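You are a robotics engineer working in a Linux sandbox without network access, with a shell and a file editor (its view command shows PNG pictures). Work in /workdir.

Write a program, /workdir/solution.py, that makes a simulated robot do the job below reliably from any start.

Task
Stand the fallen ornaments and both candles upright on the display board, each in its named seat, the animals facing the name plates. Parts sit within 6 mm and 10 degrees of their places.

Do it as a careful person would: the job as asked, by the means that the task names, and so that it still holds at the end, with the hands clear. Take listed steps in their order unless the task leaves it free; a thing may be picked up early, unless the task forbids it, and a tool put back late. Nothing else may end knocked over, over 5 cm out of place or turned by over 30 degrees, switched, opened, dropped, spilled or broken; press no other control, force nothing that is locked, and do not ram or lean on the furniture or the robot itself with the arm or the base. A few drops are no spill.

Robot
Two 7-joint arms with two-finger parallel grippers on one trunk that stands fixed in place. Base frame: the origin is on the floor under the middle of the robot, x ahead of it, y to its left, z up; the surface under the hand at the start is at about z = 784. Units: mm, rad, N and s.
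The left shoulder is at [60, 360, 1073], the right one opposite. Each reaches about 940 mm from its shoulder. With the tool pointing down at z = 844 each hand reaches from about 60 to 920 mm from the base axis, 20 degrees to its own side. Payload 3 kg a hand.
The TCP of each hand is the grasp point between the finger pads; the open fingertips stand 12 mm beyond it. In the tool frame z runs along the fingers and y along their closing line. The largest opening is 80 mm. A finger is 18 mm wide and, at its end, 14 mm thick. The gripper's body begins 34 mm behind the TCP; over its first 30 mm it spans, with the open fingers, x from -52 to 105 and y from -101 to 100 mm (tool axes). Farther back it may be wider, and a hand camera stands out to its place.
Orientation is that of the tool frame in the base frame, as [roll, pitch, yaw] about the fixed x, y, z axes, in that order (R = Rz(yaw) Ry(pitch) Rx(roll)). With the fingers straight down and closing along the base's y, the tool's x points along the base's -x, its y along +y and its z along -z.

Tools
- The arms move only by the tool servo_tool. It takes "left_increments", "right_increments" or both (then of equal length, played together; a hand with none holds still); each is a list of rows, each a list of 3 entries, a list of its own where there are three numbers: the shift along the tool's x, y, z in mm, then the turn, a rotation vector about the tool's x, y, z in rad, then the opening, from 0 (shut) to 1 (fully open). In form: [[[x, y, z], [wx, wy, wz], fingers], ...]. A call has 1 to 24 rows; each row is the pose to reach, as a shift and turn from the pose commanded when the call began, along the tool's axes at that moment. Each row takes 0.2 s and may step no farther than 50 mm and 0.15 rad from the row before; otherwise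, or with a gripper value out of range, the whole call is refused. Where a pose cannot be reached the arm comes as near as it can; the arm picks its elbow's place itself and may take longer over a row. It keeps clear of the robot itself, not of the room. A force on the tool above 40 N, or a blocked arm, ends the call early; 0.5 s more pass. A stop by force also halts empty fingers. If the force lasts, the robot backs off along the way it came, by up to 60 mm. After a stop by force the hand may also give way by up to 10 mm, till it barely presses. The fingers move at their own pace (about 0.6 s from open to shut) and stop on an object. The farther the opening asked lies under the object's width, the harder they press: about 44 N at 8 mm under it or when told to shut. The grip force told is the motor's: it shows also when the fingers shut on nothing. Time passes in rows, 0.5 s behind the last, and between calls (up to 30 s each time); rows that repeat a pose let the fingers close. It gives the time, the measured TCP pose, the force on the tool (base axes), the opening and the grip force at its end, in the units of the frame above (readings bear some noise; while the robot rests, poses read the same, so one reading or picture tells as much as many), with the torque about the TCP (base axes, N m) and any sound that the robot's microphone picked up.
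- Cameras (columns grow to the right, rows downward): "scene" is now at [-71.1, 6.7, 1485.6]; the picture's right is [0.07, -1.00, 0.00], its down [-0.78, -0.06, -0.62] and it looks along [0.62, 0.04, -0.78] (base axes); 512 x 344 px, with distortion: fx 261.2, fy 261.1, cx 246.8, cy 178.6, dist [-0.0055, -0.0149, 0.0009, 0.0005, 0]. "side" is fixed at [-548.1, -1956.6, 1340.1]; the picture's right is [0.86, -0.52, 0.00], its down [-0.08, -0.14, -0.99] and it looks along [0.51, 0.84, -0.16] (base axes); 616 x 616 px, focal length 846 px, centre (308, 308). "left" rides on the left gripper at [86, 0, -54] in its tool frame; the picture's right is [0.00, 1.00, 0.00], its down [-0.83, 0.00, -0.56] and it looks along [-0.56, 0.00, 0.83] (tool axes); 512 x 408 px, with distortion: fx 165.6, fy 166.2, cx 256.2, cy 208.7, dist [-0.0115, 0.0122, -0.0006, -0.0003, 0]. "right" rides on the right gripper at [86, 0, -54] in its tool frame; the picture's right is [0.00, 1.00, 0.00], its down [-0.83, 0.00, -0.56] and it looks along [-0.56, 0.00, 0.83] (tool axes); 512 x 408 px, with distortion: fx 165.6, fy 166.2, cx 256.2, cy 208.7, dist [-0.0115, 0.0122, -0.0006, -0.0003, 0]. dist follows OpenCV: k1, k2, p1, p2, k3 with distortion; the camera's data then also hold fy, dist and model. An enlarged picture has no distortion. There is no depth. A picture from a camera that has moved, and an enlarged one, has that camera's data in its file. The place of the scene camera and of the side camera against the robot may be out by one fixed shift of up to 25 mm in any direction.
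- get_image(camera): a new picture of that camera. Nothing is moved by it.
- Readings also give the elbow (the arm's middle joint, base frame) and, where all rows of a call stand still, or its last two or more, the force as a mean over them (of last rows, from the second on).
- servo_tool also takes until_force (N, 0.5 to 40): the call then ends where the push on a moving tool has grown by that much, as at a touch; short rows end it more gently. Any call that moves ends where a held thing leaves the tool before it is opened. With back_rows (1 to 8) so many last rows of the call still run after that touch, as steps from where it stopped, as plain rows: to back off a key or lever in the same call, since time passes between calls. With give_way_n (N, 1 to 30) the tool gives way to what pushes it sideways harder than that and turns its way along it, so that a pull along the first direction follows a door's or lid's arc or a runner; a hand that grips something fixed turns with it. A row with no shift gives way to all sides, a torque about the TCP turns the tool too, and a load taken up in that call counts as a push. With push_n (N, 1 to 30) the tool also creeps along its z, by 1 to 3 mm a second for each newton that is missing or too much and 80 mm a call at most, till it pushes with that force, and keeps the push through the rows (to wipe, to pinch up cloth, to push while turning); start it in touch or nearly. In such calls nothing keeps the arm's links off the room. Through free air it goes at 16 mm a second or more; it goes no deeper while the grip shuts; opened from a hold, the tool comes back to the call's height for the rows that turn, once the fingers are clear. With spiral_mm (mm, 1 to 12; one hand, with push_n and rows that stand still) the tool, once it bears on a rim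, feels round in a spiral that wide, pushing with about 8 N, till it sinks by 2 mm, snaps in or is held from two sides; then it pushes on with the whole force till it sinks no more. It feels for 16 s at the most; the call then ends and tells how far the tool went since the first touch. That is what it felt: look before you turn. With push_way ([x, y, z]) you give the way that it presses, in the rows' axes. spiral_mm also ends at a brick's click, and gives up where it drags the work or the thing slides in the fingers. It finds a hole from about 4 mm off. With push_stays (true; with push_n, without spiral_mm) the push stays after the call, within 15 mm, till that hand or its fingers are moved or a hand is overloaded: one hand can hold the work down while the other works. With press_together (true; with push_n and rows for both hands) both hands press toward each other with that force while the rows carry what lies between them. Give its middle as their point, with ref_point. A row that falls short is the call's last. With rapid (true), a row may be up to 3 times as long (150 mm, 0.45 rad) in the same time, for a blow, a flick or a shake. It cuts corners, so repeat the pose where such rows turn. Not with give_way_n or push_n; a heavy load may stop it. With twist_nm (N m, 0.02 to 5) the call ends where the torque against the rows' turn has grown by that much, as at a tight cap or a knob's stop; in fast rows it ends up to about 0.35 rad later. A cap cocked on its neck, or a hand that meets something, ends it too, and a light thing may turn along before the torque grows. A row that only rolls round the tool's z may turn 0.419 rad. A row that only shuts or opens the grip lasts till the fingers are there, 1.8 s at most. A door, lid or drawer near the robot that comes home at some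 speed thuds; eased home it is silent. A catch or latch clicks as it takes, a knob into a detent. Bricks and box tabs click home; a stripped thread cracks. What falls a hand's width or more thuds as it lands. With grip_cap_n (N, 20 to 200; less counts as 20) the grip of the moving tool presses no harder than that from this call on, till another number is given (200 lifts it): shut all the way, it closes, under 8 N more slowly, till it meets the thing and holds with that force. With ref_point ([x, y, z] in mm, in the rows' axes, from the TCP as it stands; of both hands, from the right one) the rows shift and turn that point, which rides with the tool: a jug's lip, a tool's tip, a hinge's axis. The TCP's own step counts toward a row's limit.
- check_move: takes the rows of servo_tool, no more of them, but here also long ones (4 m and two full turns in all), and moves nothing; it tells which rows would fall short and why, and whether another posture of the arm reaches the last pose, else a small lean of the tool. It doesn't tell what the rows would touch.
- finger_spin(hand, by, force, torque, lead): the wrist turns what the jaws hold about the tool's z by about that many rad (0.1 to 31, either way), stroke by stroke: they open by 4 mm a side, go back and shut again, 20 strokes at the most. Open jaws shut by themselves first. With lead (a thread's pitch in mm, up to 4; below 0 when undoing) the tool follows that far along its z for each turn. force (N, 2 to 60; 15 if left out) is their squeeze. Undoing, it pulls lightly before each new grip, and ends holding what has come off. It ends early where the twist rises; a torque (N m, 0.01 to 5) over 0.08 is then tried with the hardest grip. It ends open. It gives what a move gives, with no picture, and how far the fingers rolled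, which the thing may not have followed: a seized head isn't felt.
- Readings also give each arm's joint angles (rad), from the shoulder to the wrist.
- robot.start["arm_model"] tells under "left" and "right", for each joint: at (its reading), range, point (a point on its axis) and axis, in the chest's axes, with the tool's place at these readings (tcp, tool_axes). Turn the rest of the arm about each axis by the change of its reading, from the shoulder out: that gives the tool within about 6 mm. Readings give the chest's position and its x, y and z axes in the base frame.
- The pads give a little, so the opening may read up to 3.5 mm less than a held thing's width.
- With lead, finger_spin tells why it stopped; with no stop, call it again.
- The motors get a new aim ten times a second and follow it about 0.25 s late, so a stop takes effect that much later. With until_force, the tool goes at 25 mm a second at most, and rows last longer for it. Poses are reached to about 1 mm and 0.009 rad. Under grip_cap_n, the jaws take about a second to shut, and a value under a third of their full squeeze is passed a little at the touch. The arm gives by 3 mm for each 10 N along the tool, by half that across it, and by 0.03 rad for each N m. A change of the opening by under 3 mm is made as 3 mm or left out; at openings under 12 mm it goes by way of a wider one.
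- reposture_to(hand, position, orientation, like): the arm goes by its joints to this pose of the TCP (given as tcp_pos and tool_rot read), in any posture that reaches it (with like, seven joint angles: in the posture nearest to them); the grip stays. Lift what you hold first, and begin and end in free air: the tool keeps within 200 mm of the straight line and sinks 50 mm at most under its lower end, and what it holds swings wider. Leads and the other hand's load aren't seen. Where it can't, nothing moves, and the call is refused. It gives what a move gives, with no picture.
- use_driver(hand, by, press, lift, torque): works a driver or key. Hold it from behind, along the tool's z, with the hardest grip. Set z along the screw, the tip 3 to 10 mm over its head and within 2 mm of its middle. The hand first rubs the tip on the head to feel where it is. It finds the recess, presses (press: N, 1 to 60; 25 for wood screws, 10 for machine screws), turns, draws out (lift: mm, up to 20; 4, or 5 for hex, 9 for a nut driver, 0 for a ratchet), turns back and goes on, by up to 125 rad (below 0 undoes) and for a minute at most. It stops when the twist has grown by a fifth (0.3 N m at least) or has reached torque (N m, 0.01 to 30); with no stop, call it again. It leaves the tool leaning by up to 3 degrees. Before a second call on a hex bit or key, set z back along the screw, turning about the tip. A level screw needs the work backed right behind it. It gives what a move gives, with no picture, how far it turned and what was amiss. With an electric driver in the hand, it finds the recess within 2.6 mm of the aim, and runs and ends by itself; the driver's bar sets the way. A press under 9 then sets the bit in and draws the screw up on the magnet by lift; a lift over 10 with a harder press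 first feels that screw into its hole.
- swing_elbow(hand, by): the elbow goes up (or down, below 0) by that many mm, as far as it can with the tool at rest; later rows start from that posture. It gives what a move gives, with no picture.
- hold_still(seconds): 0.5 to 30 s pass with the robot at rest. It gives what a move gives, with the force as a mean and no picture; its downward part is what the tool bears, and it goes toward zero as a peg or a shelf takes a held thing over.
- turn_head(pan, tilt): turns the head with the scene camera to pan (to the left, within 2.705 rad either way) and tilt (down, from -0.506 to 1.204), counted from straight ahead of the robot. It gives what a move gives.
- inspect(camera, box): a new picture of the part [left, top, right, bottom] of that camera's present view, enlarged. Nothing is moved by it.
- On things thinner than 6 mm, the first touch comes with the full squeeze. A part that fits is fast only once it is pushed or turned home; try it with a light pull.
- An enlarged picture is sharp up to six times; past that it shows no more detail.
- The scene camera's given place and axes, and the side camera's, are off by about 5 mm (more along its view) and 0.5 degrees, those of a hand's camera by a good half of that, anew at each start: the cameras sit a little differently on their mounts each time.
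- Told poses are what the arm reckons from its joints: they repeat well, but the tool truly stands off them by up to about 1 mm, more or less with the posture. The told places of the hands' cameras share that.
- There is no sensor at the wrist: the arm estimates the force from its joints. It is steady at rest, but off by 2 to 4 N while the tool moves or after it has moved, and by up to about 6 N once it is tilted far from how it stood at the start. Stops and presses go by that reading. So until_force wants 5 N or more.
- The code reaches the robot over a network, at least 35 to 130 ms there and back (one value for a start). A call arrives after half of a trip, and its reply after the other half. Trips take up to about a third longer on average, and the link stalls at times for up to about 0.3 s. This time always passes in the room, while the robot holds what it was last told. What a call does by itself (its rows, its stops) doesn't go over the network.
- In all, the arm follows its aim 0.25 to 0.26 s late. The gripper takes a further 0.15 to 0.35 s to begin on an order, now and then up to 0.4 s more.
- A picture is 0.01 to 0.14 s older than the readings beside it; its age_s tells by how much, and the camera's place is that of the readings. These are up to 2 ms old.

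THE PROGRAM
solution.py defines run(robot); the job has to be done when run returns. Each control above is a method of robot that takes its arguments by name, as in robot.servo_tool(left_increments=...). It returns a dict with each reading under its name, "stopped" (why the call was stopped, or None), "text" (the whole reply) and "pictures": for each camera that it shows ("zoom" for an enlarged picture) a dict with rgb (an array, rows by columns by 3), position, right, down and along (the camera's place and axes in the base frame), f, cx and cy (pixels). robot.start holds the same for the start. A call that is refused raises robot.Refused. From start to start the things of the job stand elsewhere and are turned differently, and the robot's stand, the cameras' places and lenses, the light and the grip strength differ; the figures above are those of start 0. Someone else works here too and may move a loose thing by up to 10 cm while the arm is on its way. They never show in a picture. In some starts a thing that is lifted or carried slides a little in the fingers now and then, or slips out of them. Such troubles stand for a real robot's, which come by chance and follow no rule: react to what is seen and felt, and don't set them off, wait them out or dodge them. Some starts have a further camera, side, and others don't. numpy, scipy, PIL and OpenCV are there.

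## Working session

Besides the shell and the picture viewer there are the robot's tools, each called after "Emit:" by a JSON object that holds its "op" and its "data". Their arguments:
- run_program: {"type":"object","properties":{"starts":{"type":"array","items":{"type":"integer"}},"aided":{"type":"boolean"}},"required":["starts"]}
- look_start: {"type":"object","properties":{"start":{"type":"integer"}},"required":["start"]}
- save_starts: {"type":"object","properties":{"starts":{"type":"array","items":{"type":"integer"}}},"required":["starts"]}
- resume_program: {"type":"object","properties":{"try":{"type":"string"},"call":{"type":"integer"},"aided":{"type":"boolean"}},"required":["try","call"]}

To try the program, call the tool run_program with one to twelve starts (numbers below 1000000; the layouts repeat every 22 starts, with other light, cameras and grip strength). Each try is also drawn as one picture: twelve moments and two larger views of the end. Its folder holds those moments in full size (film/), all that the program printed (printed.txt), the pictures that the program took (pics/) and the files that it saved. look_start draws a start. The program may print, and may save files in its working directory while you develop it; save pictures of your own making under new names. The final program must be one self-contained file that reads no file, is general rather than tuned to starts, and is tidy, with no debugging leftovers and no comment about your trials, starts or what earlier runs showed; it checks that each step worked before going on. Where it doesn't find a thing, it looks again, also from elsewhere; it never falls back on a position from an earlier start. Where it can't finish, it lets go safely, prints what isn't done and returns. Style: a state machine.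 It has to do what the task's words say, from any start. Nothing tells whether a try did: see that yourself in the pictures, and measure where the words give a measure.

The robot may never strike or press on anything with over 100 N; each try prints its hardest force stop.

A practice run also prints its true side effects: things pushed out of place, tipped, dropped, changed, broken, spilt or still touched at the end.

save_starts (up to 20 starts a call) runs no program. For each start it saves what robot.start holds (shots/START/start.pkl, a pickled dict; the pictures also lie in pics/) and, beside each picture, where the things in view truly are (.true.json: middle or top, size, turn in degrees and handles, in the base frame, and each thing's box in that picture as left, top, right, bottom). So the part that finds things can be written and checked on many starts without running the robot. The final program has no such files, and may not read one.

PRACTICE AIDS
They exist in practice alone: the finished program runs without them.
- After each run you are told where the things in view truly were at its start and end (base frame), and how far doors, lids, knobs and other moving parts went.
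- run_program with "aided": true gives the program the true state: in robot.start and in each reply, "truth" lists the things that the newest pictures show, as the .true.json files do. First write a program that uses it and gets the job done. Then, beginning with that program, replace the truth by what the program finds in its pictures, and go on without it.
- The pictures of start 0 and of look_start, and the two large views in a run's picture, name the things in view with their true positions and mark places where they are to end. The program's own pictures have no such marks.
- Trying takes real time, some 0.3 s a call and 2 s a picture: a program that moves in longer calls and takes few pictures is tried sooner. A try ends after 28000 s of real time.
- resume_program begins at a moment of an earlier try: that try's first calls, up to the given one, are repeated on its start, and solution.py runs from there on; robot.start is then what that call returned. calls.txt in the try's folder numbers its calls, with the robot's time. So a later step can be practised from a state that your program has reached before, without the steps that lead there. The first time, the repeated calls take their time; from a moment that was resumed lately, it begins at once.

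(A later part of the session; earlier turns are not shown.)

```bash
cd /workdir && tools/lg 032_start22 266 385 175
```

```text
survey candle call 558 view 163 t 937 real 1357
 panda SEAT; rhino SEAT; lion SEAT; spray SEAT; candle SEAT; candle SEAT; tiger SEAT; pot [ 646. -308. 817.]
choose call 563 view 164 t 949 real 1368
 locate pot [165, 164] [0.72 0.4 ] moved [1.58 0.36] err[-101.3 67.4 -61.5] tilt 84/84 yaw -15/-104.0
 plan pot left pass cost 18.6 [ 637. -305. 837. -180. 36. 166.] at [-22. 0. 32.] lean 120 w 63
pick pot call 567 view 166 t 954 real 1381
 locate pot [166, 165, 164] [0.84 0.66 0.4 ] moved [1.45 0.33] err[-102.7 67.5 -61.1] tilt 84/84 yaw -14/-104.0
 grip off [ 0.3 0.6 -0.1 0.1 -0.1 0. ] force [1.7, 0.8, -1.3]
 grip 63.6 62.9 32.0 [0.7, 1.6, -0.6]
lift pot call 577 view 167 t 976 real 1397
 stop 579 servo_tool left stopped in row 9 (left hand): the held thing left the tool; the comman [ 595.5 -291.5 888.6] [ 2.1 0.1 -2. ]
 TROUBLE the pot slipped out of the left hand
recover pot call 580 view 167 t 981 real 1402
survey pot call 582 view 167 t 985 real 1404
 panda SEAT; rhino SEAT; lion SEAT; spray SEAT; candle SEAT; candle SEAT; tiger SEAT; pot [ 628. -303. 819.]
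choose call 587 view 169 t 991 real 1414
 locate pot [170, 169] [0.75 0.69] moved [16.1 6.78] err[-102.3 74.9 -51.9] tilt 89/88 yaw -75/-108.0
 plan pot left pass cost 12.3 [ 630. -302. 849. -178. 31. 163.] at [-19. 0. 54.] lean 120 w 69
pick pot call 591 view 171 t 997 real 1424
 locate pot [171, 170, 169] [0.85 0.71 0.78] moved [1.03 0.65] err[-103.3 74.8 -51.7] tilt 88/88 yaw -66/-108.0
 grip off [-0. 0.2 0.1 -0.1 -0.2 0.1] force [2.0, 0.4, -1.7]
 grip 68.4 69.1 32.3 [2.8, 0.9, 0.4]
lift pot call 601 view 172 t 1019 real 1442
route pot call 603 view 172 t 1024 real 1448
 plan pot left pass_on cost 5.0 [ 385. 20. 1007. 0. 80. -90.] at [19. -0. 64.] lean 80 w 71
pass_on pot call 603 view 172 t 1024 real 1449
 DROP pot pass_on [385. 20. 950. -0. 20. -90.]
 load pot [172, 173] [0.37 0.54] moved [ 2.2 -2.1 -7.5 -3.4 -12. 2.5] err[ 61.7 9.9 -72.3] tilt 8/34 yaw -86/174.0 w 79.6 5.6s
 grip off [ 4.5 1.1 -11.9 0.5 1.1 0.8] force [3.6, -3.6, 1.5]
 grip 76.2 71.1 32.4 [4.1, -4.3, 2.3]
 TROUBLE no clear way for the left hand
recover pot call 632 view 174 t 1074 real 1526
 stop 641 servo_tool right stopped in row 9 (right hand): the held thing left the tool; the comma [ 372.9 41.2 1112.8] [1.6 1.2 1. ]
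 TROUBLE stopped in row 9 (right hand): the held thing left the tool; the commanded pose is now the measured one
recover pot call 642 view 174 t 1091 real 1549
lift pot call 645 view 174 t 1099 real 1557
route pot call 645 view 174 t 1099 real 1557
 plan pot right place cost 2.6 [ 528. -361. 865. -180. -80. 90.] None
place pot call 645 view 174 t 1099 real 1557
 watch (np.float64(7.5), array([160., 308., 66.])) 0.4s
 board [174] [-0.95 -0.25 0. 0. -0. -0.27] 0.53
 load pot [175, 176] [0.33 0.47] moved [ 0.1 1. -0. 0. 1.1 2.9] err[ 59.3 -10.9 -77.2] tilt 3/23 yaw -91/-179.0 w 63.4 6.9s
 TROUBLE the pot met something on its way down
recover pot call 655 view 177 t 1119 real 1590
lift pot call 658 view 177 t 1125 real 1600
route pot call 658 view 177 t 1125 real 1600
 plan pot right place cost 2.3 [ 527. -361. 865. 166. -79. 105.] None
place pot call 658 view 177 t 1125 real 1600
 watch (np.float64(7.4), array([161., 307., 66.])) 0.5s
 load pot [178, 179] [0.35 0.49] moved [0.4 2.8 7.5 2.6 7.6 3.8] err[ 62.9 0.3 -71.5] tilt 9/24 yaw -88/-178.0 w 63.4 7.0s
 TROUBLE the pot met something on its way down
recover pot call 667 view 180 t 1142 real 1639
lift pot call 670 view 180 t 1148 real 1650
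route pot call 670 view 180 t 1148 real 1650
 plan pot right place cost 0.7 [ 333. -149. 856. 159. -70. 139.] None
place pot call 670 view 180 t 1148 real 1652
 watch (np.float64(4.0), array([178., 196., 47.])) 0.5s
 load pot [181, 182] [0.45 0.4 ] moved [ 9. -1.3 -6.9 3.5 -0.3 -0.9] err[ 68.1 13. -38.7] tilt 1/31 yaw -56/-136.0 w 63.4 5.4s
 TROUBLE the pot met something on its way down
recover pot call 680 view 183 t 1165 real 1685
lift pot call 683 view 183 t 1171 real 1690
route pot call 683 view 183 t 1171 real 1690
 plan pot right place cost 0.7 [ 333. -145. 845. 158. -71. 137.] None
place pot call 683 view 183 t 1171 real 1692
 watch (np.float64(3.3), array([178., 192., 58.])) 0.4s
 TROUBLE the pot met something on its way down
recover pot call 688 view 184 t 1178 real 1701
lift pot call 691 view 184 t 1184 real 1707
route pot call 691 view 184 t 1184 real 1707
 plan pot right place cost 0.7 [ 333. -145. 845. 158. -71. 137.] None
place pot call 691 view 184 t 1184 real 1707
 watch (np.float64(3.3), array([178., 192., 58.])) 0.4s
 TROUBLE the pot met something on its way down
recover pot call 696 view 185 t 1191 real 1716
lift pot call 698 view 185 t 1196 real 1721
route pot call 698 view 185 t 1196 real 1721
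 plan pot right place cost 0.7 [ 333. -145. 845. 158. -71. 137.] None
place pot call 698 view 185 t 1196 real 1722
 watch (np.float64(3.3), array([178., 192., 58.])) 0.5s
 TROUBLE the pot met something on its way down
recover pot call 704 view 186 t 1204 real 1732
abandon pot call 706 view 186 t 1209 real 1737
 TROUBLE there was no way on for the pot
recover pot call 710 view 186 t 1216 real 1745
survey pot call 710 view 186 t 1216 real 1745
 panda SEAT; rhino SEAT; lion SEAT; spray SEAT; candle SEAT; candle SEAT; tiger SEAT; pot [ 318. -117. 874.]
choose call 717 view 191 t 1220 real 1754
 TROUBLE the pot is not where it was
recover pot call 725 view 198 t 1225 real 1789
survey pot call 725 view 198 t 1225 real 1789
 panda SEAT; rhino SEAT; lion [ 524. -127. 815.]; spray SEAT; candle SEAT; candle SEAT; tiger [ 490. -199. 816.]; pot [ 129. -336. 828.]
choose call 732 view 204 t 1243 real 1808
 locate lion [205, 204] [0.84 0.73] moved [2.72 2.17] err[-0.3 -0.3 0.7] tilt 87/87 yaw -177/-176.0
 locate tiger [207, 206] [0.72 0.78] moved [3.12 0.3 ] err[-0.8 -0.7 -0.1] tilt 88/87 yaw -142/-142.0
 plan tiger left pass cost 8.4 [ 471. -212. 817. -178. -1. 38.] at [31. -0. 29.] lean 90 w 58
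pick tiger call 742 view 208 t 1262 real 1829
```

```bash
cd /workdir && cat > /tmp/slips.py <<'EOF'
import glob,re
for f in sorted(glob.glob('runs/0[23]*/log.txt')):
    L=open(f).read().split('\n'); calls={}
    try:
        for l in open(f.replace('log.txt','calls.txt')):
            p=l.split(); 
            if p and p[0].isdigit(): calls[int(p[0])]=float(p[1])
    except Exception as e: continue
    st=None; lastgrip=None; t=0
    for i,l in enumerate(L):
        m=re.match(r'(\w+) (\w*) ?call (\d+) view \d+ t (\d+)',l)
        if m:
            st=m.group(1); name=m.group(2); t=int(m.group(4))
            if lastgrip and lastgrip[1] is None: lastgrip[1]=t
        if re.match(r'\s+grip \d',l): lastgrip=[st,None,l.split()[1],l.split()[3]]
        m=re.match(r'\s+stop (\d+) (\w+) (\w+) .*left the tool.*\[(.*)\] \[',l)
        if m and lastgrip:
            nxt=next((x.strip() for x in L[i+1:i+6] if 'TROUBLE' in x),'')
            print(f[5:-8],name,'in',st,'gripped in',lastgrip[0],'F',lastgrip[3],'dt',round(calls.get(int(m.group(1)),0)-(lastgrip[1] or t)),'z',m.group(4).split()[-1],'|',nxt[8:40])
EOF
python3 /tmp/slips.py; grep -c "^ *grip [0-9]" runs/0[23]*/log.txt | awk -F: '{s+=$2} END {print s" grips"}'
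```

```text
020_start13 lion in pass_on gripped in pick F 23.7 dt 86 z 912.5 | the lion slipped out of the righ
026_start13 panda in lift gripped in pick F 24.5 dt 2 z 845.9 | stopped in row 8 (right hand): t
026_start13 candle in pass_on gripped in pick F 23.8 dt 10 z 860.2 | the candle slipped out of the le
029_start1 candle in pass_on gripped in pick F 36.2 dt 5 z 885.5 | the candle slipped out of the le
029_start13 tiger in lift gripped in pick F 24.0 dt 2 z 835.6 | the tiger slipped out of the rig
029_start13 flowers in lift gripped in pick F 24.0 dt 5 z 889.7 | the flowers slipped out of the r
029_start2 spray in place gripped in pick F 33.2 dt 4 z 870.9 | the spray slipped out of the lef
029_start2 spray in place gripped in pick F 33.2 dt 7 z 889.7 | stopped (left hand): the held th
029_start2 spray in place gripped in pick F 33.2 dt 6 z 960.9 | the spray slipped out of the lef
029_start2 candle in place gripped in pick F 32.7 dt 4 z 874. | the candle slipped out of the le
029_start2 tiger in pass_on gripped in pick F 33.0 dt 6 z 904.3 | the tiger slipped out of the rig
030_start16 spray in lift gripped in pick F 33.4 dt 2 z 836.8 | the spray slipped out of the lef
030_start16 rhino in lift gripped in pick F 33.0 dt 2 z 847.8 | the rhino slipped out of the rig
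030_start9 rhino in pass_on gripped in pick F 38.2 dt 4 z 891.6 | the rhino slipped out of the rig
030_start9 lion in place gripped in pass_on F 37.8 dt 12 z 978.1 | stopped (right hand): the held t
031_start2 tiger in place gripped in pick F 33.3 dt 11 z 883.6 | the tiger slipped out of the rig
031_start21 pot in pass_on gripped in pick F 41.0 dt 10 z 1019.4 | the pot slipped out of the left 
031_start3 rhino in lift gripped in pick F 32.2 dt 4 z 885.1 | the rhino slipped out of the rig
031_start3 spray in place gripped in pick F 32.6 dt 3 z 836.5 | the spray slipped out of the lef
032_start22 tiger in lift gripped in pick F 32.0 dt 2 z 834.2 | the tiger slipped out of the rig
032_start22 pot in lift gripped in pick F 32.0 dt 4 z 888.6 | the pot slipped out of the left 
032_start22 pot in recover gripped in pass_on F 32.4 dt 16 z 1112.8 | stopped in row 9 (right hand): t
032_start23 panda in pass_on gripped in pick F 20.8 dt 4 z 883. | the panda slipped out of the rig
032_start24 pot in place gripped in pass_on F 38.9 dt 80 z 897. | the pot slipped out of the right
032_start25 panda in place gripped in pass_on F 30.0 dt 7 z 870.7 | the panda slipped out of the lef
032_start25 rhino in lift gripped in pick F 29.8 dt 2 z 836.1 | stopped in row 5 (right hand): t
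032_start25 rhino in pass_on gripped in pick F 29.8 dt 9 z 905.7 | the rhino slipped out of the rig
032_start26 tiger in pass_on gripped in pick F 29.3 dt 7 z 887.7 | the tiger slipped out of the lef
032_start26 pot in place gripped in pass_on F 27.6 dt 2 z 930. | stopped (right hand): the held t
032_start26 pot in place gripped in pass_on F 27.6 dt 7 z 927.7 | the pot slipped out of the right
032_start27 spray in place gripped in pick F 35.5 dt 8 z 902.8 | the spray slipped out of the lef
032_start32 lion in pass_on gripped in pick F 40.1 dt 29 z 1110. | the lion slipped out of the left
032_start32 tiger in lift gripped in pick F 40.2 dt 2 z 838.4 | the tiger slipped out of the lef
928 grips
```

```bash
cd /workdir && tools/lg 032_start23 306 368 175 | grep -v HOPFAIL; echo; tools/lg 032_start27 318 360 175 | grep -v HOPFAIL
```

```text
 grip 70.7 72.2 20.7 [2.1, -0.9, -2.0]
lift pot call 646 view 192 t 1115 real 1545
route pot call 649 view 192 t 1123 real 1552
 plan pot left pass_on cost 4.8 [385. 18. 972. 0. 80. -90.] at [19. -0. 64.] lean 80 w 71
pass_on pot call 649 view 192 t 1123 real 1554
 DROP pot mid pass_on [ 372. 47. 896. -25. 55. -123.]
 TROUBLE the pot slipped out of the left hand
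recover pot call 655 view 192 t 1138 real 1570
survey pot call 656 view 192 t 1139 real 1571
 panda SEAT; rhino SEAT; lion SEAT; spray SEAT; candle SEAT; candle SEAT; tiger SEAT; pot [298. 54. 821.]
choose call 663 view 196 t 1151 real 1598
 locate pot [197, 196] [0.93 0. ] moved [ 6.95 24.95] err[132.2 35.7 -15.4] tilt 65/64 yaw -147/-145.0
 plan pot left pass cost 9.0 [ 289. 42. 854. -179. 55. 36.] at [-19. 0. 64.] lean 120 w 72
pick pot call 668 view 198 t 1162 real 1614
 locate pot [198, 197, 196] [0.69 0.55 0. ] moved [1.04 3.11] err[131.4 36.2 -15.8] tilt 62/64 yaw -144/-145.0
 grip off [-0. -0.1 0.5 0. 0. -0.1] force [2.0, 1.4, 1.0]
 grip 70.4 72.2 21.0 [0.8, 1.2, 0.4]
lift pot call 676 view 199 t 1180 real 1631
route pot call 677 view 199 t 1182 real 1633
 plan pot left pass_on cost 4.6 [385. 18. 972. 0. 80. -90.] at [19. -0. 64.] lean 80 w 71
pass_on pot call 677 view 199 t 1182 real 1635
 stop 682 reposture_to right stopped (left hand): the force on the tool passed its limit at 50 N (t [ 334.3 -177. 1006.2] [-0.3 -4.6 2.3]
 TROUBLE stopped (left hand): the force on the tool passed its limit at 50 N (the readings are from after the stop); the commanded pose is now the measured one
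recover pot call 682 view 199 t 1190 real 1644
lift pot call 684 view 199 t 1194 real 1648
route pot call 684 view 199 t 1194 real 1648
 plan pot left pass_on cost 6.0 [385. 18. 972. 0. 80. -90.] at [19. -0. 64.] lean 80 w 71
pass_on pot call 684 view 199 t 1194 real 1650
 stop 687 reposture_to right stopped (left hand): the force on the tool passed its limit at 48 N (t [ 340.6 -157.1 1003.4] [1.2 0.2 1.4]
 TROUBLE stopped (left hand): the force on the tool passed its limit at 48 N (the readings are from after the stop); the commanded pose is now the measured one
recover pot call 687 view 199 t 1199 real 1656
lift pot call 689 view 199 t 1203 real 1659
route pot call 689 view 199 t 1203 real 1659
 plan pot left pass_on cost 7.5 [385. 18. 972. 0. 80. -90.] at [19. -0. 64.] lean 80 w 71
pass_on pot call 689 view 199 t 1203 real 1661
 stop 693 reposture_to right stopped (left hand): the force on the tool passed its limit at 44 N (t [ 342.9 -148.1 1001. ] [-1.9 -5.1 3.6]
 TROUBLE stopped (left hand): the force on the tool passed its limit at 44 N (the readings are from after the stop); the commanded pose is now the measured one
recover pot call 693 view 199 t 1209 real 1668
lift pot call 695 view 199 t 1213 real 1671
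route pot call 695 view 199 t 1213 real 1671
 plan pot left pass_on cost 7.9 [385. 18. 972. 0. 80. -90.] at [19. -0. 64.] lean 80 w 71
pass_on pot call 695 view 199 t 1213 real 1672
 stop 698 reposture_to right stopped (left hand): the force on the tool passed its limit at 52 N (t [ 222.7 -430.8 1055.8] [-3.1 2.4 2.5]
 TROUBLE stopped (left hand): the force on the tool passed its limit at 52 N (the readings are from after the stop); the commanded pose is now the measured one
recover pot call 698 view 199 t 1218 real 1679
lift pot call 699 view 199 t 1221 real 1681
route pot call 699 view 199 t 1221 real 1681
 plan pot left place cost 0.8 [ 357. 47. 837. -180. 36. 60.] None
place pot call 699 view 199 t 1221 real 1682
 watch (np.float64(3.4), array([ 204., -144., 57.])) 0.4s
 load pot [200, 201] [0.71 0.52] moved [ 3.6 -3.1 -9.8 -2.5 -17.7 -15.6] err[ 76.9 113. -16.6] tilt 67/67 yaw -123/-124.0 w 74.3 2.0s
lift pot call 708 view 202 t 1236 real 1702
route pot call 708 view 202 t 1236 real 1702
 plan pot left place cost 0.6 [355. 40. 829. 177. 18. 43.] None
place pot call 708 view 202 t 1236 real 1703
 TROUBLE the left hand did not arrive
recover pot call 709 view 202 t 1238 real 1705
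lift pot call 709 view 202 t 1238 real 1705

route pot call 670 view 193 t 1107 real 1576
 plan pot right place cost 2.6 [ 529. -249. 859. 180. -80. 90.] None
place pot call 670 view 193 t 1107 real 1576
 DROP pot mid place [ 533. -246. 860. 7. -0. -89.]
 TROUBLE the pot slipped out of the right hand
recover pot call 675 view 193 t 1117 real 1586
survey pot call 676 view 193 t 1118 real 1587
 board [193] [ 0.87 0.1 0. -0. -0. -0.06] 0.51
 panda SEAT; rhino SEAT; lion [512. -89. 829.]; spray SEAT; candle SEAT; candle SEAT; tiger SEAT; pot [497. 29. 832.]
choose call 684 view 199 t 1122 real 1615
 TROUBLE the lion is not where it was
recover lion call 691 view 204 t 1139 real 1639
survey lion call 691 view 204 t 1139 real 1639
 board [204] [ 0.22 -0.34 0. 0. -0. -0.14] 0.53
 panda SEAT; rhino SEAT; lion [493. -3. 829.]; spray SEAT; candle SEAT; candle SEAT; tiger [ 517. -119. 816.]; pot [497. 29. 832.]
choose call 698 view 209 t 1150 real 1658
 TROUBLE the lion is not where it was
recover lion call 702 view 212 t 1159 real 1668
survey lion call 702 view 212 t 1159 real 1668
 panda SEAT; rhino SEAT; lion [510. -12. 827.]; spray SEAT; candle SEAT; candle SEAT; tiger [ 517. -119. 816.]; pot [497. 29. 832.]
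choose call 706 view 215 t 1165 real 1680
 TROUBLE the lion is not where it was
recover lion call 710 view 218 t 1172 real 1688
survey lion call 710 view 218 t 1172 real 1688
 board [218] [ 0.5 -0.21 0. 0. -0. -0.05] 0.55
 panda SEAT; rhino SEAT; lion [489. -14. 824.]; spray SEAT; candle SEAT; candle SEAT; tiger [ 517. -119. 816.]; pot [497. 29. 832.]
choose call 722 view 227 t 1188 real 1715
 locate tiger [228, 227] [0.82 0.75] moved [2.86 2.78] err[ 0.4 -0.8 0.6] tilt 84/83 yaw 175/175.0
 stop 731 reposture_to right stopped (right hand): the force on the tool passed its limit at 40 N ( [ 486.6 -13.4 1006. ] [0.2 0.5 5.3]
 TROUBLE stopped (right hand): the force on the tool passed its limit at 40 N (the readings are from after the stop); the commanded pose is now the measured one
recover lion call 731 view 230 t 1207 real 1728
survey lion call 731 view 230 t 1207 real 1728
 panda SEAT; rhino SEAT; lion [489. -14. 824.]; spray SEAT; candle SEAT; candle SEAT; tiger [ 515. -119. 819.]; pot [497. 29. 832.]
choose call 736 view 233 t 1210 real 1734
 locate tiger [234, 233] [0.8 0.71] moved [ 9.34 10.31] err[-0.2 -1.4 -0. ] tilt 76/74 yaw -180/180.0
 TROUBLE the lion is not where it was
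recover lion call 745 view 238 t 1222 real 1751
survey lion call 745 view 238 t 1222 real 1751
 panda SEAT; rhino SEAT; lion [505. -20. 819.]; spray SEAT; candle SEAT; candle SEAT; tiger [ 513. -127. 816.]; pot [497. 29. 832.]
choose call 754 view 243 t 1234 real 1767
 locate tiger [244, 243] [0.79 0.7 ] moved [1.27 2.85] err[-0.4 -0.3 -0.5] tilt 74/74 yaw -178/180.0
 TROUBLE the lion is not where it was
```

```bash
cd /workdir && cat > dev/viewf.py <<'EOF'
ims=[]
for a in sys.argv[1:]:
    run,i,k=a.split(':'); d=load_rec(run); v=d['view'](int(i)); f=known(d,int(k),'pot'); sh=SHAPES['pot']
    im=v.rgb[:,:,::-1].copy(); im=cv2.convertScaleAbs(im,alpha=120/max(im.mean(),50)); s=500/im.shape[1]; im=cv2.resize(im,(500,int(im.shape[0]*s)),interpolation=cv2.INTER_AREA)
    if f is not None:
        for u in v.pixels(sh.outline(f,v.eye)[0])*s: cv2.circle(im,tuple(np.clip(u*8,-9999,9999).astype(int)),5,(255,0,255),-1,cv2.LINE_AA,3)
        m=np.zeros(im.shape[:2],np.uint8)
        for b in move_balls(f,sh.foliage): cv2.circle(m,tuple(np.clip(v.pixels(b[None,:3])[0]*s,-9999,9999).astype(int)),int(b[3]*v.focal*s/np.linalg.norm(b[:3]-v.eye)),1,-1)
        cv2.drawContours(im,cv2.findContours(m,cv2.RETR_EXTERNAL,cv2.CHAIN_APPROX_NONE)[0],-1,(255,255,0),1)
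    cv2.putText(im,f"{a} {v.camera.name} {v.tag}",(3,14),0,.45,(0,255,255),1); ims.append(np.pad(im,((0,400-im.shape[0]),(0,0),(0,0))))
while len(ims)%3: ims.append(ims[0]*0)
cv2.imwrite('/workdir/viz/m.png',np.vstack([np.hstack(ims[i:i+3]) for i in range(0,len(ims),3)]))
EOF
tools/run.sh dev/viewf.py 032_start23:192:196 032_start23:193:196 032_start23:192:198 032_start27:193:199 032_start27:204:209 032_start27:227:228 032_start24:-1:-1 032_start26:-1:-1 032_start22:198:204
```

```text
(no output)
```

View /workdir/viz/m.png

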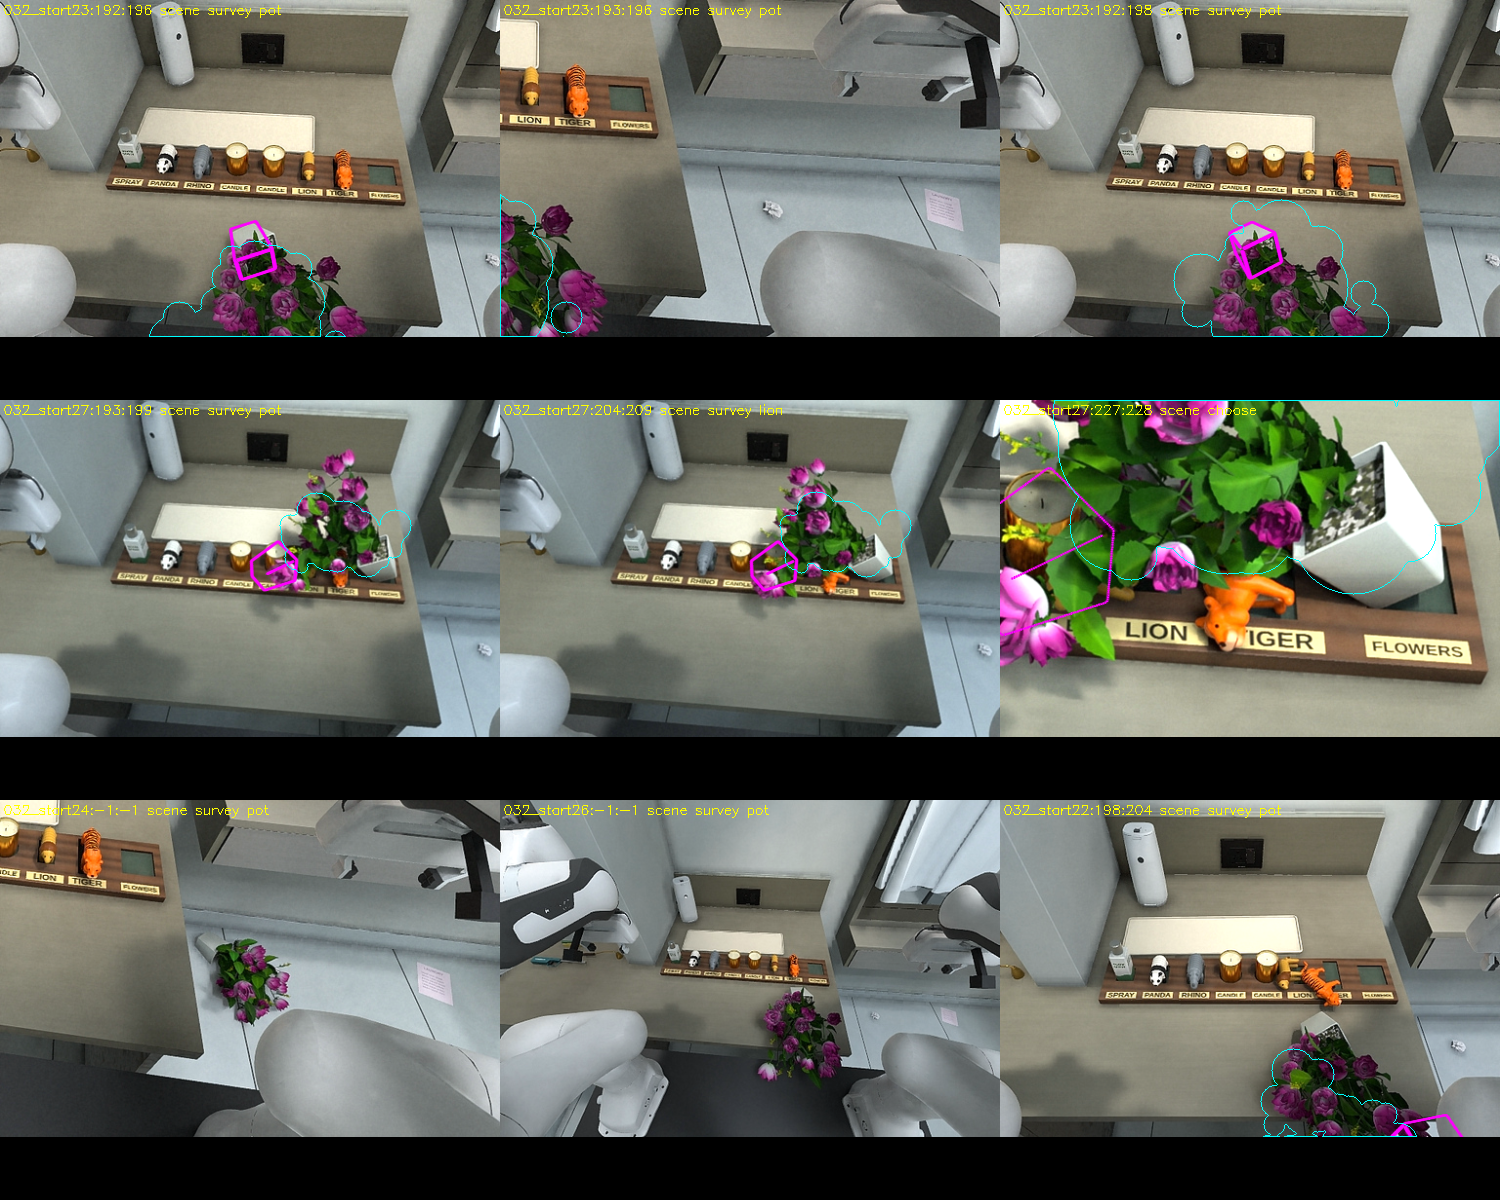

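```bash
cd /workdir && cat > /tmp/e7.py <<'EOF'
COLOURS['blossom']=((-0.3,0.7,0.6),(0.8,0.35,0.3))
def fol(shape,frame,view,screens=()):
    centre=apply(frame,shape.sign_centre); sight,distance=looking(view.eye,centre),np.linalg.norm(centre-view.eye)
    plane=picture_plane(sight,distance,8,40); seen=view.sees(plane)
    own=sketch(shape,inverse(sight)@frame,distance/8,40)==len(shape.parts)+1
    plant=view.sample(view.tint('leaf')+view.tint('blossom'),plane)*seen
    return plant[own].sum()/(plant.sum()+1), plant[own].sum()/((own&seen).sum()+1)
sh=SHAPES['pot']
def one(run,i,k):
    d=load_rec(run); v=d['view'](i); f=known(d,k,'pot')
    print(run,i,k,[tuple(np.round(fol(sh,f@pose(turn(Z,q)),v),2).tolist()) for q in (0,90,180,270)],[round(float((move_balls(f@pose(turn(Z,q)),sh.foliage)@(0,0,1,-1)).min()-784)) for q in (0,90,180,270)])
for n in (0,1,2,3,13,20): one(f'031_start{n}',15,30); 
for n in (0,1,2,3,13,20):
    d=load_rec(f'031_start{n}'); i=[k for k,(cam,tag) in enumerate(d['tags']) if tag.startswith('survey')][-1]
    while d['tags'][i-1][1].startswith('survey'): i-=1
    one(f'031_start{n}',i,i)
one('032_start23',192,196);one('032_start23',192,198);one('032_start27',193,199);one('032_start27',204,209);one('032_start22',198,204)
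EOF
tools/run.sh /tmp/e7.py
```

```text
031_start0 15 30 [(0.74, 0.58), (0.51, 0.5), (0.61, 0.42), (0.5, 0.33)] [-3, -126, -115, -48]
031_start1 15 30 [(0.75, 0.59), (0.5, 0.5), (0.62, 0.45), (0.51, 0.34)] [-6, -129, -116, -50]
031_start2 15 30 [(0.72, 0.6), (0.48, 0.51), (0.6, 0.45), (0.5, 0.34)] [-6, -129, -116, -50]
031_start3 15 30 [(0.55, 0.48), (0.4, 0.45), (0.64, 0.49), (0.6, 0.43)] [0, -120, -111, -45]
031_start13 15 30 [(0.75, 0.59), (0.53, 0.52), (0.59, 0.4), (0.47, 0.31)] [0, -123, -113, -46]
031_start20 15 30 [(0.79, 0.58), (0.56, 0.51), (0.62, 0.39), (0.49, 0.31)] [-1, -124, -114, -47]
031_start0 205 205 [(0.75, 0.56), (0.65, 0.47), (0.54, 0.5), (0.58, 0.46)] [90, 90, 90, 91]
031_start1 183 183 [(0.71, 0.55), (0.6, 0.39), (0.49, 0.45), (0.55, 0.45)] [90, 90, 90, 91]
031_start2 207 207 [(0.68, 0.56), (0.58, 0.39), (0.48, 0.45), (0.53, 0.45)] [91, 90, 91, 92]
031_start3 192 192 [(0.66, 0.57), (0.58, 0.41), (0.47, 0.46), (0.52, 0.45)] [91, 91, 91, 91]
031_start13 224 224 [(0.76, 0.57), (0.66, 0.51), (0.54, 0.54), (0.62, 0.48)] [91, 90, 91, 91]
031_start20 231 231 [(0.81, 0.56), (0.7, 0.49), (0.6, 0.54), (0.68, 0.48)] [91, 92, 90, 90]
032_start23 192 196 [(0.67, 0.62), (0.5, 0.72), (0.51, 0.72), (0.48, 0.52)] [-16, -139, -111, -53]
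032_start23 192 198 [(0.65, 0.39), (0.66, 0.59), (0.5, 0.46), (0.38, 0.29)] [32, -42, -60, -4]
032_start27 193 199 [(0.49, 0.53), (0.44, 0.54), (0.58, 0.62), (0.59, 0.5)] [-24, -135, -130, -62]
032_start27 204 209 [(0.45, 0.52), (0.34, 0.43), (0.52, 0.57), (0.58, 0.51)] [-24, -135, -130, -62]
032_start22 198 204 [(0.53, 0.69), (0.27, 0.71), (0.06, 0.55), (0.01, 0.63)] [-32, -146, -134, -72]
```

```bash
cd /workdir; ls; wc -l src/*.py; cat tools/build.sh; ls runs | tail -15
```

```text
__pycache__
dev
pics
runs
shots
solution.py
src
src_018
start0
tools
viz
   176 src/10_geometry.py
   164 src/30_arm.py
   284 src/35_shapes.py
    44 src/36_room.py
   253 src/40_hand.py
   152 src/50_camera.py
    94 src/52_board.py
   241 src/54_finder.py
    86 src/60_cell.py
    93 src/62_reach.py
   108 src/64_survey.py
   183 src/66_search.py
   280 src/70_plans.py
   162 src/80_skills.py
   171 src/90_job.py
  2491 total
#!/bin/bash
# usage: tools/build.sh [dev files] : solution.py from the modules and optional dev files
cat /workdir/src/*.py "$@" > /workdir/solution.py; python3 -m py_compile /workdir/solution.py && wc -l /workdir/solution.py
031_start5
031_start6
031_start8
032_start22
032_start23
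032_start24
032_start25
032_start26
032_start27
032_start28
032_start29
032_start30
032_start31
032_start32
032_start33
```

```bash
cd /workdir; cat src/90_job.py src/80_skills.py
```

```text
# --------------------------------------------------------- the state machine

MOST_TROUBLES, MOST_PICKS, MOST_REPLANS = 60, 18, 4
LAY_AFTER, ABANDON_AFTER = 4, 8       # troubles with one load
WAYS_TO_SEAT, LAY, CLEAR, SHIFT = ("seat", "stand", "pass"), ("lay",), ("clear",), ("shift",)


class Job:
    """Each state is a method that does one step, checks it and returns the next state."""

    def __init__(self, robot):
        self.cell = Cell(robot)
        self.aligned = False
        self.thing = self.purposes = self.views = self.reach = None
        self.replans = self.troubles = self.load_troubles = 0

    @property
    def holder(self):
        return next((hand for hand in self.cell.hands.values() if hand.load), None)

    def run(self):
        state = self.align
        while state:
            try:
                state = state()
            except Trouble as trouble:
                print(f"{state.__name__}: {trouble}")
                self.troubles += 1
                self.load_troubles += 1
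                if self.thing:
                    self.thing.setbacks += 1
                state = self.recover if self.troubles < MOST_TROUBLES else self.finish

    def align(self):
        align_cameras(self.cell)
        self.aligned = True
        return self.survey

    def survey(self):
        self.thing = None
        survey(self.cell)
        return self.choose

    def agenda(self):
        """What to try next, the best first: things, each with the purposes to pick it up for.

        A round says how often a thing may have been moved for a purpose that does not end in its seat.
        """
        able = [thing for thing in sorted(self.cell.placed(), key=lambda thing: thing.setbacks // 4)
                if thing.setbacks < MOST_SETBACKS and thing.picks.total() < MOST_PICKS]
        small, pots = ([thing for thing in able if thing.shape.leafy == leafy and not thing.seat] for leafy in (False, True))
        crowding_pots = [pot for pot in pots if any(ball_gaps(thing.balls[None], pot.balls)[0] < POT_ROOM for thing in small)]
        hindering = [pot for pot in able if pot.shape.leafy
                     and ball_gaps(pot.balls[None], self.cell.room_wanted(small))[0] < AMPLE_POT_ROOM]
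        rounds = ((crowding_pots, SHIFT, 1), (small, WAYS_TO_SEAT, 2), ([pot for pot in hindering if pot in pots], SHIFT, 3),
                  (small, LAY, 1), (small, SHIFT, 1), (hindering, CLEAR, 2), (small, WAYS_TO_SEAT, 5), (small, LAY, 5),
                  (small, SHIFT, 3), (pots, WAYS_TO_SEAT, 5), (pots, LAY, 5))
        tries = [(thing, tuple(one for one in purposes if one in ("seat", "pass") or thing.picks[one] < most))
                 for things, purposes, most in rounds for thing in things]
        return [(thing, purposes) for thing, purposes in dict.fromkeys(tries) if purposes]

    def choose(self):
        looks = {}
        for self.thing, self.purposes in self.agenda():
            self.views = looks[self.thing] = looks.get(self.thing) or examine(self.cell, self.thing)
            if not self.thing.seat and check_seat(self.cell, self.thing, self.views):
                return self.survey
            self.reach, self.replans = plan_pick(self.cell, self.thing, self.purposes), 0
            if self.reach:
                return self.pick
        lost = [thing for thing in self.cell.things if thing.pose is None and thing.setbacks < MOST_SETBACKS]
        return self.survey if lost else self.finish

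    def count_replan(self):
        self.replans += 1
        if self.replans > MOST_REPLANS:
            self.replans = 0
            raise Trouble(f"no plan for the {self.thing.name} holds")

    def pick(self):
        if not pick_up(self.thing, self.reach, self.views):
            self.count_replan()
            self.reach = plan_pick(self.cell, self.thing, self.purposes)
            return self.pick if self.reach else self.choose
        self.purposes, self.load_troubles = (self.reach.purpose,), 0
        return self.shift if self.reach.purpose == "shift" else self.lift

    def shift(self):
        shift_aside(self.holder)
        return self.recover

    def lift(self):
        self.holder.withdraw()
        return self.route

    def route(self):
        """Plans where the held thing goes next, as it now sits in the fingers."""
        hand, thing = self.holder, self.thing
        suited = [purpose for purpose in ("seat", *self.purposes, *WAYS_TO_SEAT)
                  if purpose != "shift" and np.isfinite(purpose_cost(thing.shape, hand.grasp, purpose))]
        only_lay = self.purposes == CLEAR or self.load_troubles >= LAY_AFTER
        for purpose in LAY if only_lay else dict.fromkeys((*suited, "seat", "lay")):
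            self.reach = plan_onward(hand, thing, hand.grasp, purpose, thing.picked_at)
            if self.reach:
                return self.pass_on if purpose == "pass" else self.place
        return self.abandon

    def pass_on(self):
        if hand_over(self.reach):
            self.purposes = ("stand",)
        else:
            self.count_replan()
        self.holder.other.park()
        return self.route

    def place(self):
        self.views = set_down(self.reach)
        if self.views:
            return self.verify
        self.count_replan()
        self.holder.other.park()
        return self.lift

    def verify(self):
        cell, thing = self.cell, self.thing
        locate(cell, thing, self.views)
        if self.reach.seat:
            if not check_seat(cell, thing, self.views):
                raise Trouble(f"the {thing.name} does not stand in its seat")
            print(f"the {thing.name} stands in its seat")
        return self.survey

    def abandon(self):
        """Lowers the held thing straight down until it bears on something, and lets go."""
        hand = self.holder
        hand.feel(shifted(hand.tool, Z * (TABLE_HEIGHT - 5 - self.thing.shape.lowest(hand.load_pose))))
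        self.thing.pose = hand.load_pose
        let_go(hand)
        raise Trouble(f"there was no way on for the {self.thing.name}")

    def recover(self):
        """Frees the hands, and goes on with what one of them holds or else with a new look round."""
        for hand in self.cell.hands.values():
            if hand.lost_load:
                hand.load = hand.grasp = None
            if not hand.load and hand.fingers == 0:
                hand.open(max(hand.width + 12, 30))
        for hand in sorted(self.cell.hands.values(), key=lambda hand: hand.load is not None) if self.cell.board is not None else ():
            hand.withdraw()
        if not self.holder:
            return self.survey if self.aligned else self.align
        self.holder.other.park()
        return self.lift if self.load_troubles < ABANDON_AFTER else self.abandon

    def finish(self):
        """Lets go, takes the hands clear and tells what is not done."""
        steps = [self.abandon] * bool(self.holder)
        steps += [self.cell.park_hands, *(hand.park for hand in self.cell.hands.values())] * self.aligned
        for step in steps:
            try:
                step()
            except Trouble as trouble:
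                print(f"finish: {trouble}")
        undone = [thing.name for thing in self.cell.things if not thing.seat]
        print("Not done: " + ", ".join(undone) if undone else "All things stand in their seats.")


def run(robot):
    Job(robot).run()


# ------------------------------------------------------------------ handling

RIM_HEIGHT = 4.7
RIM_SEARCH = ((0, 0), (0, 0), (2.5, 0), (-2.5, 0), (0, 2), (0, -2), (0, 0))


def grip(hand, thing, grasp, frame):
    """Shuts the fingers on the thing at this pose, and checks by their opening that they hold it as meant."""
    width = hand.shut()
    least = 0.6 * thing.shape.least_width if grasp.rough else grasp.width - 9
    if not least < width < min(grasp.width + 6, grasp.opening - 3):
        raise Trouble(f"the {hand.name} hand met {width:.0f} mm in place of the {thing.name}'s {grasp.width:.0f} mm")
    off = apply(inverse(frame @ grasp.tool), hand.tool[:3, 3]) * (1, 0, 1)
    hand.load, hand.grasp = thing, Grasp(grasp.tool @ pose(None, off), grasp.width)


def close_in(hand, thing, goal):
    if hand.line(backed(goal, 45), 10, PULL_N) or hand.feel(goal) > 4:
        raise Trouble(f"the {hand.name} hand met something on its way to the {thing.name}")


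def pick_up(thing, reach, views):
    """Grips the thing. Returns False, without touching it, if a last look calls for another plan."""
    hand, grasp, shape = reach.hand, reach.grasp, thing.shape
    cell = hand.cell
    hand.other.park()
    hand.open(grasp.opening)
    reach.enter()
    views.insert(0, zoom_on(cell.cameras[hand.name], shape, thing.pose))
    locate(cell, thing, views)
    place = nearest(shape.variants(thing.pose), reach.place)
    goal = place @ grasp.tool
    if departs(goal, reach.goal, 8, 8) or clearance(pick_obstacles(cell, thing), approaches(goal[None]), grasp.opening)[0] < 0:
        return False
    thing.failed_grips.append(goal)
    close_in(hand, thing, goal)
    grip(hand, thing, grasp, place)
    thing.failed_grips.pop()
    thing.pose, thing.seat, thing.picked_at = None, None, place
    thing.picks[reach.purpose] += 1
    return True


def measure_load(hand, helper):
    """Sees how the held thing sits in the fingers, with the hand's own camera and one that looks from the side."""
    shape = hand.load.shape
    views = [zoom_on(camera, shape, hand.load_pose) for camera in (helper, hand.cell.cameras[hand.name])]
    squared = shape.folds > 1 and not shape.leafy and hand.width < hand.grasp.width + 1.5
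    frame = fit_held(shape, hand.load_pose, backed(hand.tool, -PAD_MIDDLE), views, hand.cell.screens(), squared)
    hand.grasp = Grasp(inverse(frame) @ hand.tool, hand.grasp.width)
    return views


def hand_over(gives):
    """Passes the held thing to the other hand. Returns False if it has moved in the fingers too far for this plan."""
    giver, taker, grasp = gives.hand, gives.takes.hand, gives.takes.grasp
    thing, planned = giver.load, giver.grasp
    giver.travel(gives.joints[-1], gives.goal)
    taker.open(grasp.opening)
    gives.takes.enter()
    measure_load(giver, giver.cell.cameras[taker.name])
    goal = giver.load_pose @ grasp.tool
    if departs(giver.grasp.tool, planned.tool, 12, 15) or passing_gap(giver.grasp, grasp, inverse(giver.tool) @ goal) < 1:
        return False
    close_in(taker, thing, goal)
    grip(taker, thing, grasp, giver.load_pose)
    let_go(giver)
    taker.check({"stopped": None})
    return True


def let_go(hand):
    """Opens the fingers and draws the hand back along them."""
    opening = hand.grasp.opening
    hand.load = hand.grasp = None
    hand.open(opening)
    hand.line(backed(hand.tool, APPROACH), 6, PULL_N)


def post_watch(holder, goal):
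    """Brings the other hand's camera to watch a setting down; if there is no room, the head's has to do."""
    reach = plan_watch(holder, goal)
    if reach:
        reach.hand.open(OPENING)
        reach.enter()
    return holder.cell.cameras[reach.hand.name if reach else "scene"]


def lower(hand, goal):
    """Feels down to the goal and a little beyond. Returns how far above it the held thing came to bear."""
    hand.settle(shifted(goal, Z * (POCKET_DEPTH + 4)))
    hand.feel(shifted(goal, -Z * 7), 2)
    return hand.tool[2, 3] - goal[2, 3]


def set_down(reach):
    """Sets the held thing on the reach's place and returns the views of it there.

    Returns None, still holding it, if it or the board has moved too far for this plan.
    """
    hand, thing, place, seat = reach.hand, reach.hand.load, reach.place, reach.seat
    cell = hand.cell
    hand.other.park()
    reach.enter()
    watcher = post_watch(hand, reach.goal)
    if not board_stays(cell, overview(cell)):
        return None
    for attempt, aside in enumerate(RIM_SEARCH):
        for height in (HOVER, 16, 13)[bool(attempt):]:
            if hand.line(shifted(place @ hand.grasp.tool, Z * height), 6, PULL_N):
                raise Trouble(f"the {thing.name} met something on its way down")
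            believed = hand.load_pose
            measure_load(hand, watcher)
            goal = place @ hand.grasp.tool
            if departs(goal, reach.goal, 15, 15) or clearance(cell.obstacles(hand), descents(goal[None]), hand.grasp.opening)[0] < 0:
                return None
            if height < HOVER and not departs(believed, hand.load_pose, 1.2, 2):
                break
        height = lower(hand, shifted(goal, (*aside, 0)))
        measure_load(hand, watcher)
        if not seat or (height < RIM_HEIGHT and (sits_in(cell, seat, hand.load_pose) or attempt == len(RIM_SEARCH) - 1)):
            thing.pose = hand.load_pose
            let_go(hand)
            return [zoom_on(camera, thing.shape, thing.pose) for camera in (watcher, cell.cameras[hand.name])]
        hand.line(shifted(hand.tool, Z * 8), 4, PULL_N)
    raise Trouble(f"the {thing.name} does not go into its seat")


def shift_aside(hand):
    """Lifts the gripped thing a little and lays it down farther from the others."""
    thing, start = hand.load, hand.tool
    reach = plan_shifting(hand, thing, hand.grasp, thing.picked_at)
    if reach:
        shift = (reach.place - thing.picked_at)[:3, 3]
        hand.line(shifted(start, Z * 12 + shift * (0.5, 0, 0)), 4, PULL_N)
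        hand.line(shifted(start, Z * 12 + shift), 5, PULL_N)
        hand.feel(shifted(hand.tool, Z * (start[2, 3] - hand.tool[2, 3])), 2)
    thing.pose = shifted(thing.picked_at, (hand.tool - start)[:3, 3] * (1, 1, 0))
    let_go(hand)


def sits_in(cell, seat, frame):
    """Whether a thing at this pose stands in the seat: in place, facing the right way, with no foot on the rim."""
    off = inverse(nearest(seat.poses(cell.board), frame)) @ frame
    feet = apply(off, border(np.zeros(3), seat.half - 4, seat.round)[0])
    return not departs(off, np.eye(4), 5, 180 if seat.round else 8) and is_upright(off) and feet[:, 2].max() < RIM_HEIGHT


def check_seat(cell, thing, views):
    """Measures whether the thing stands in a free seat of its name, and notes that seat."""
    shape, screens, thing.seat = thing.shape, cell.screens(thing), None
    for seat in cell.free_seats(thing) if is_upright(thing.pose) else ():
        off = (seat.poses(cell.board)[0] - thing.pose)[:3, 3]
        if np.linalg.norm(off) < 12:
            free = fit(shape, thing.pose, views, SEATED_PLAY, screens)
            flush = fit(shape, shifted(levelled(thing.pose), Z * off[2]), views, FLUSH_PLAY, screens)
            on_rim = mean_agreement(shape, free, views, screens) > mean_agreement(shape, flush, views, screens) + 0.05
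            thing.pose = free if on_rim else flush
            thing.seat = seat if sits_in(cell, seat, thing.pose) else None
    return thing.seat is not None
```

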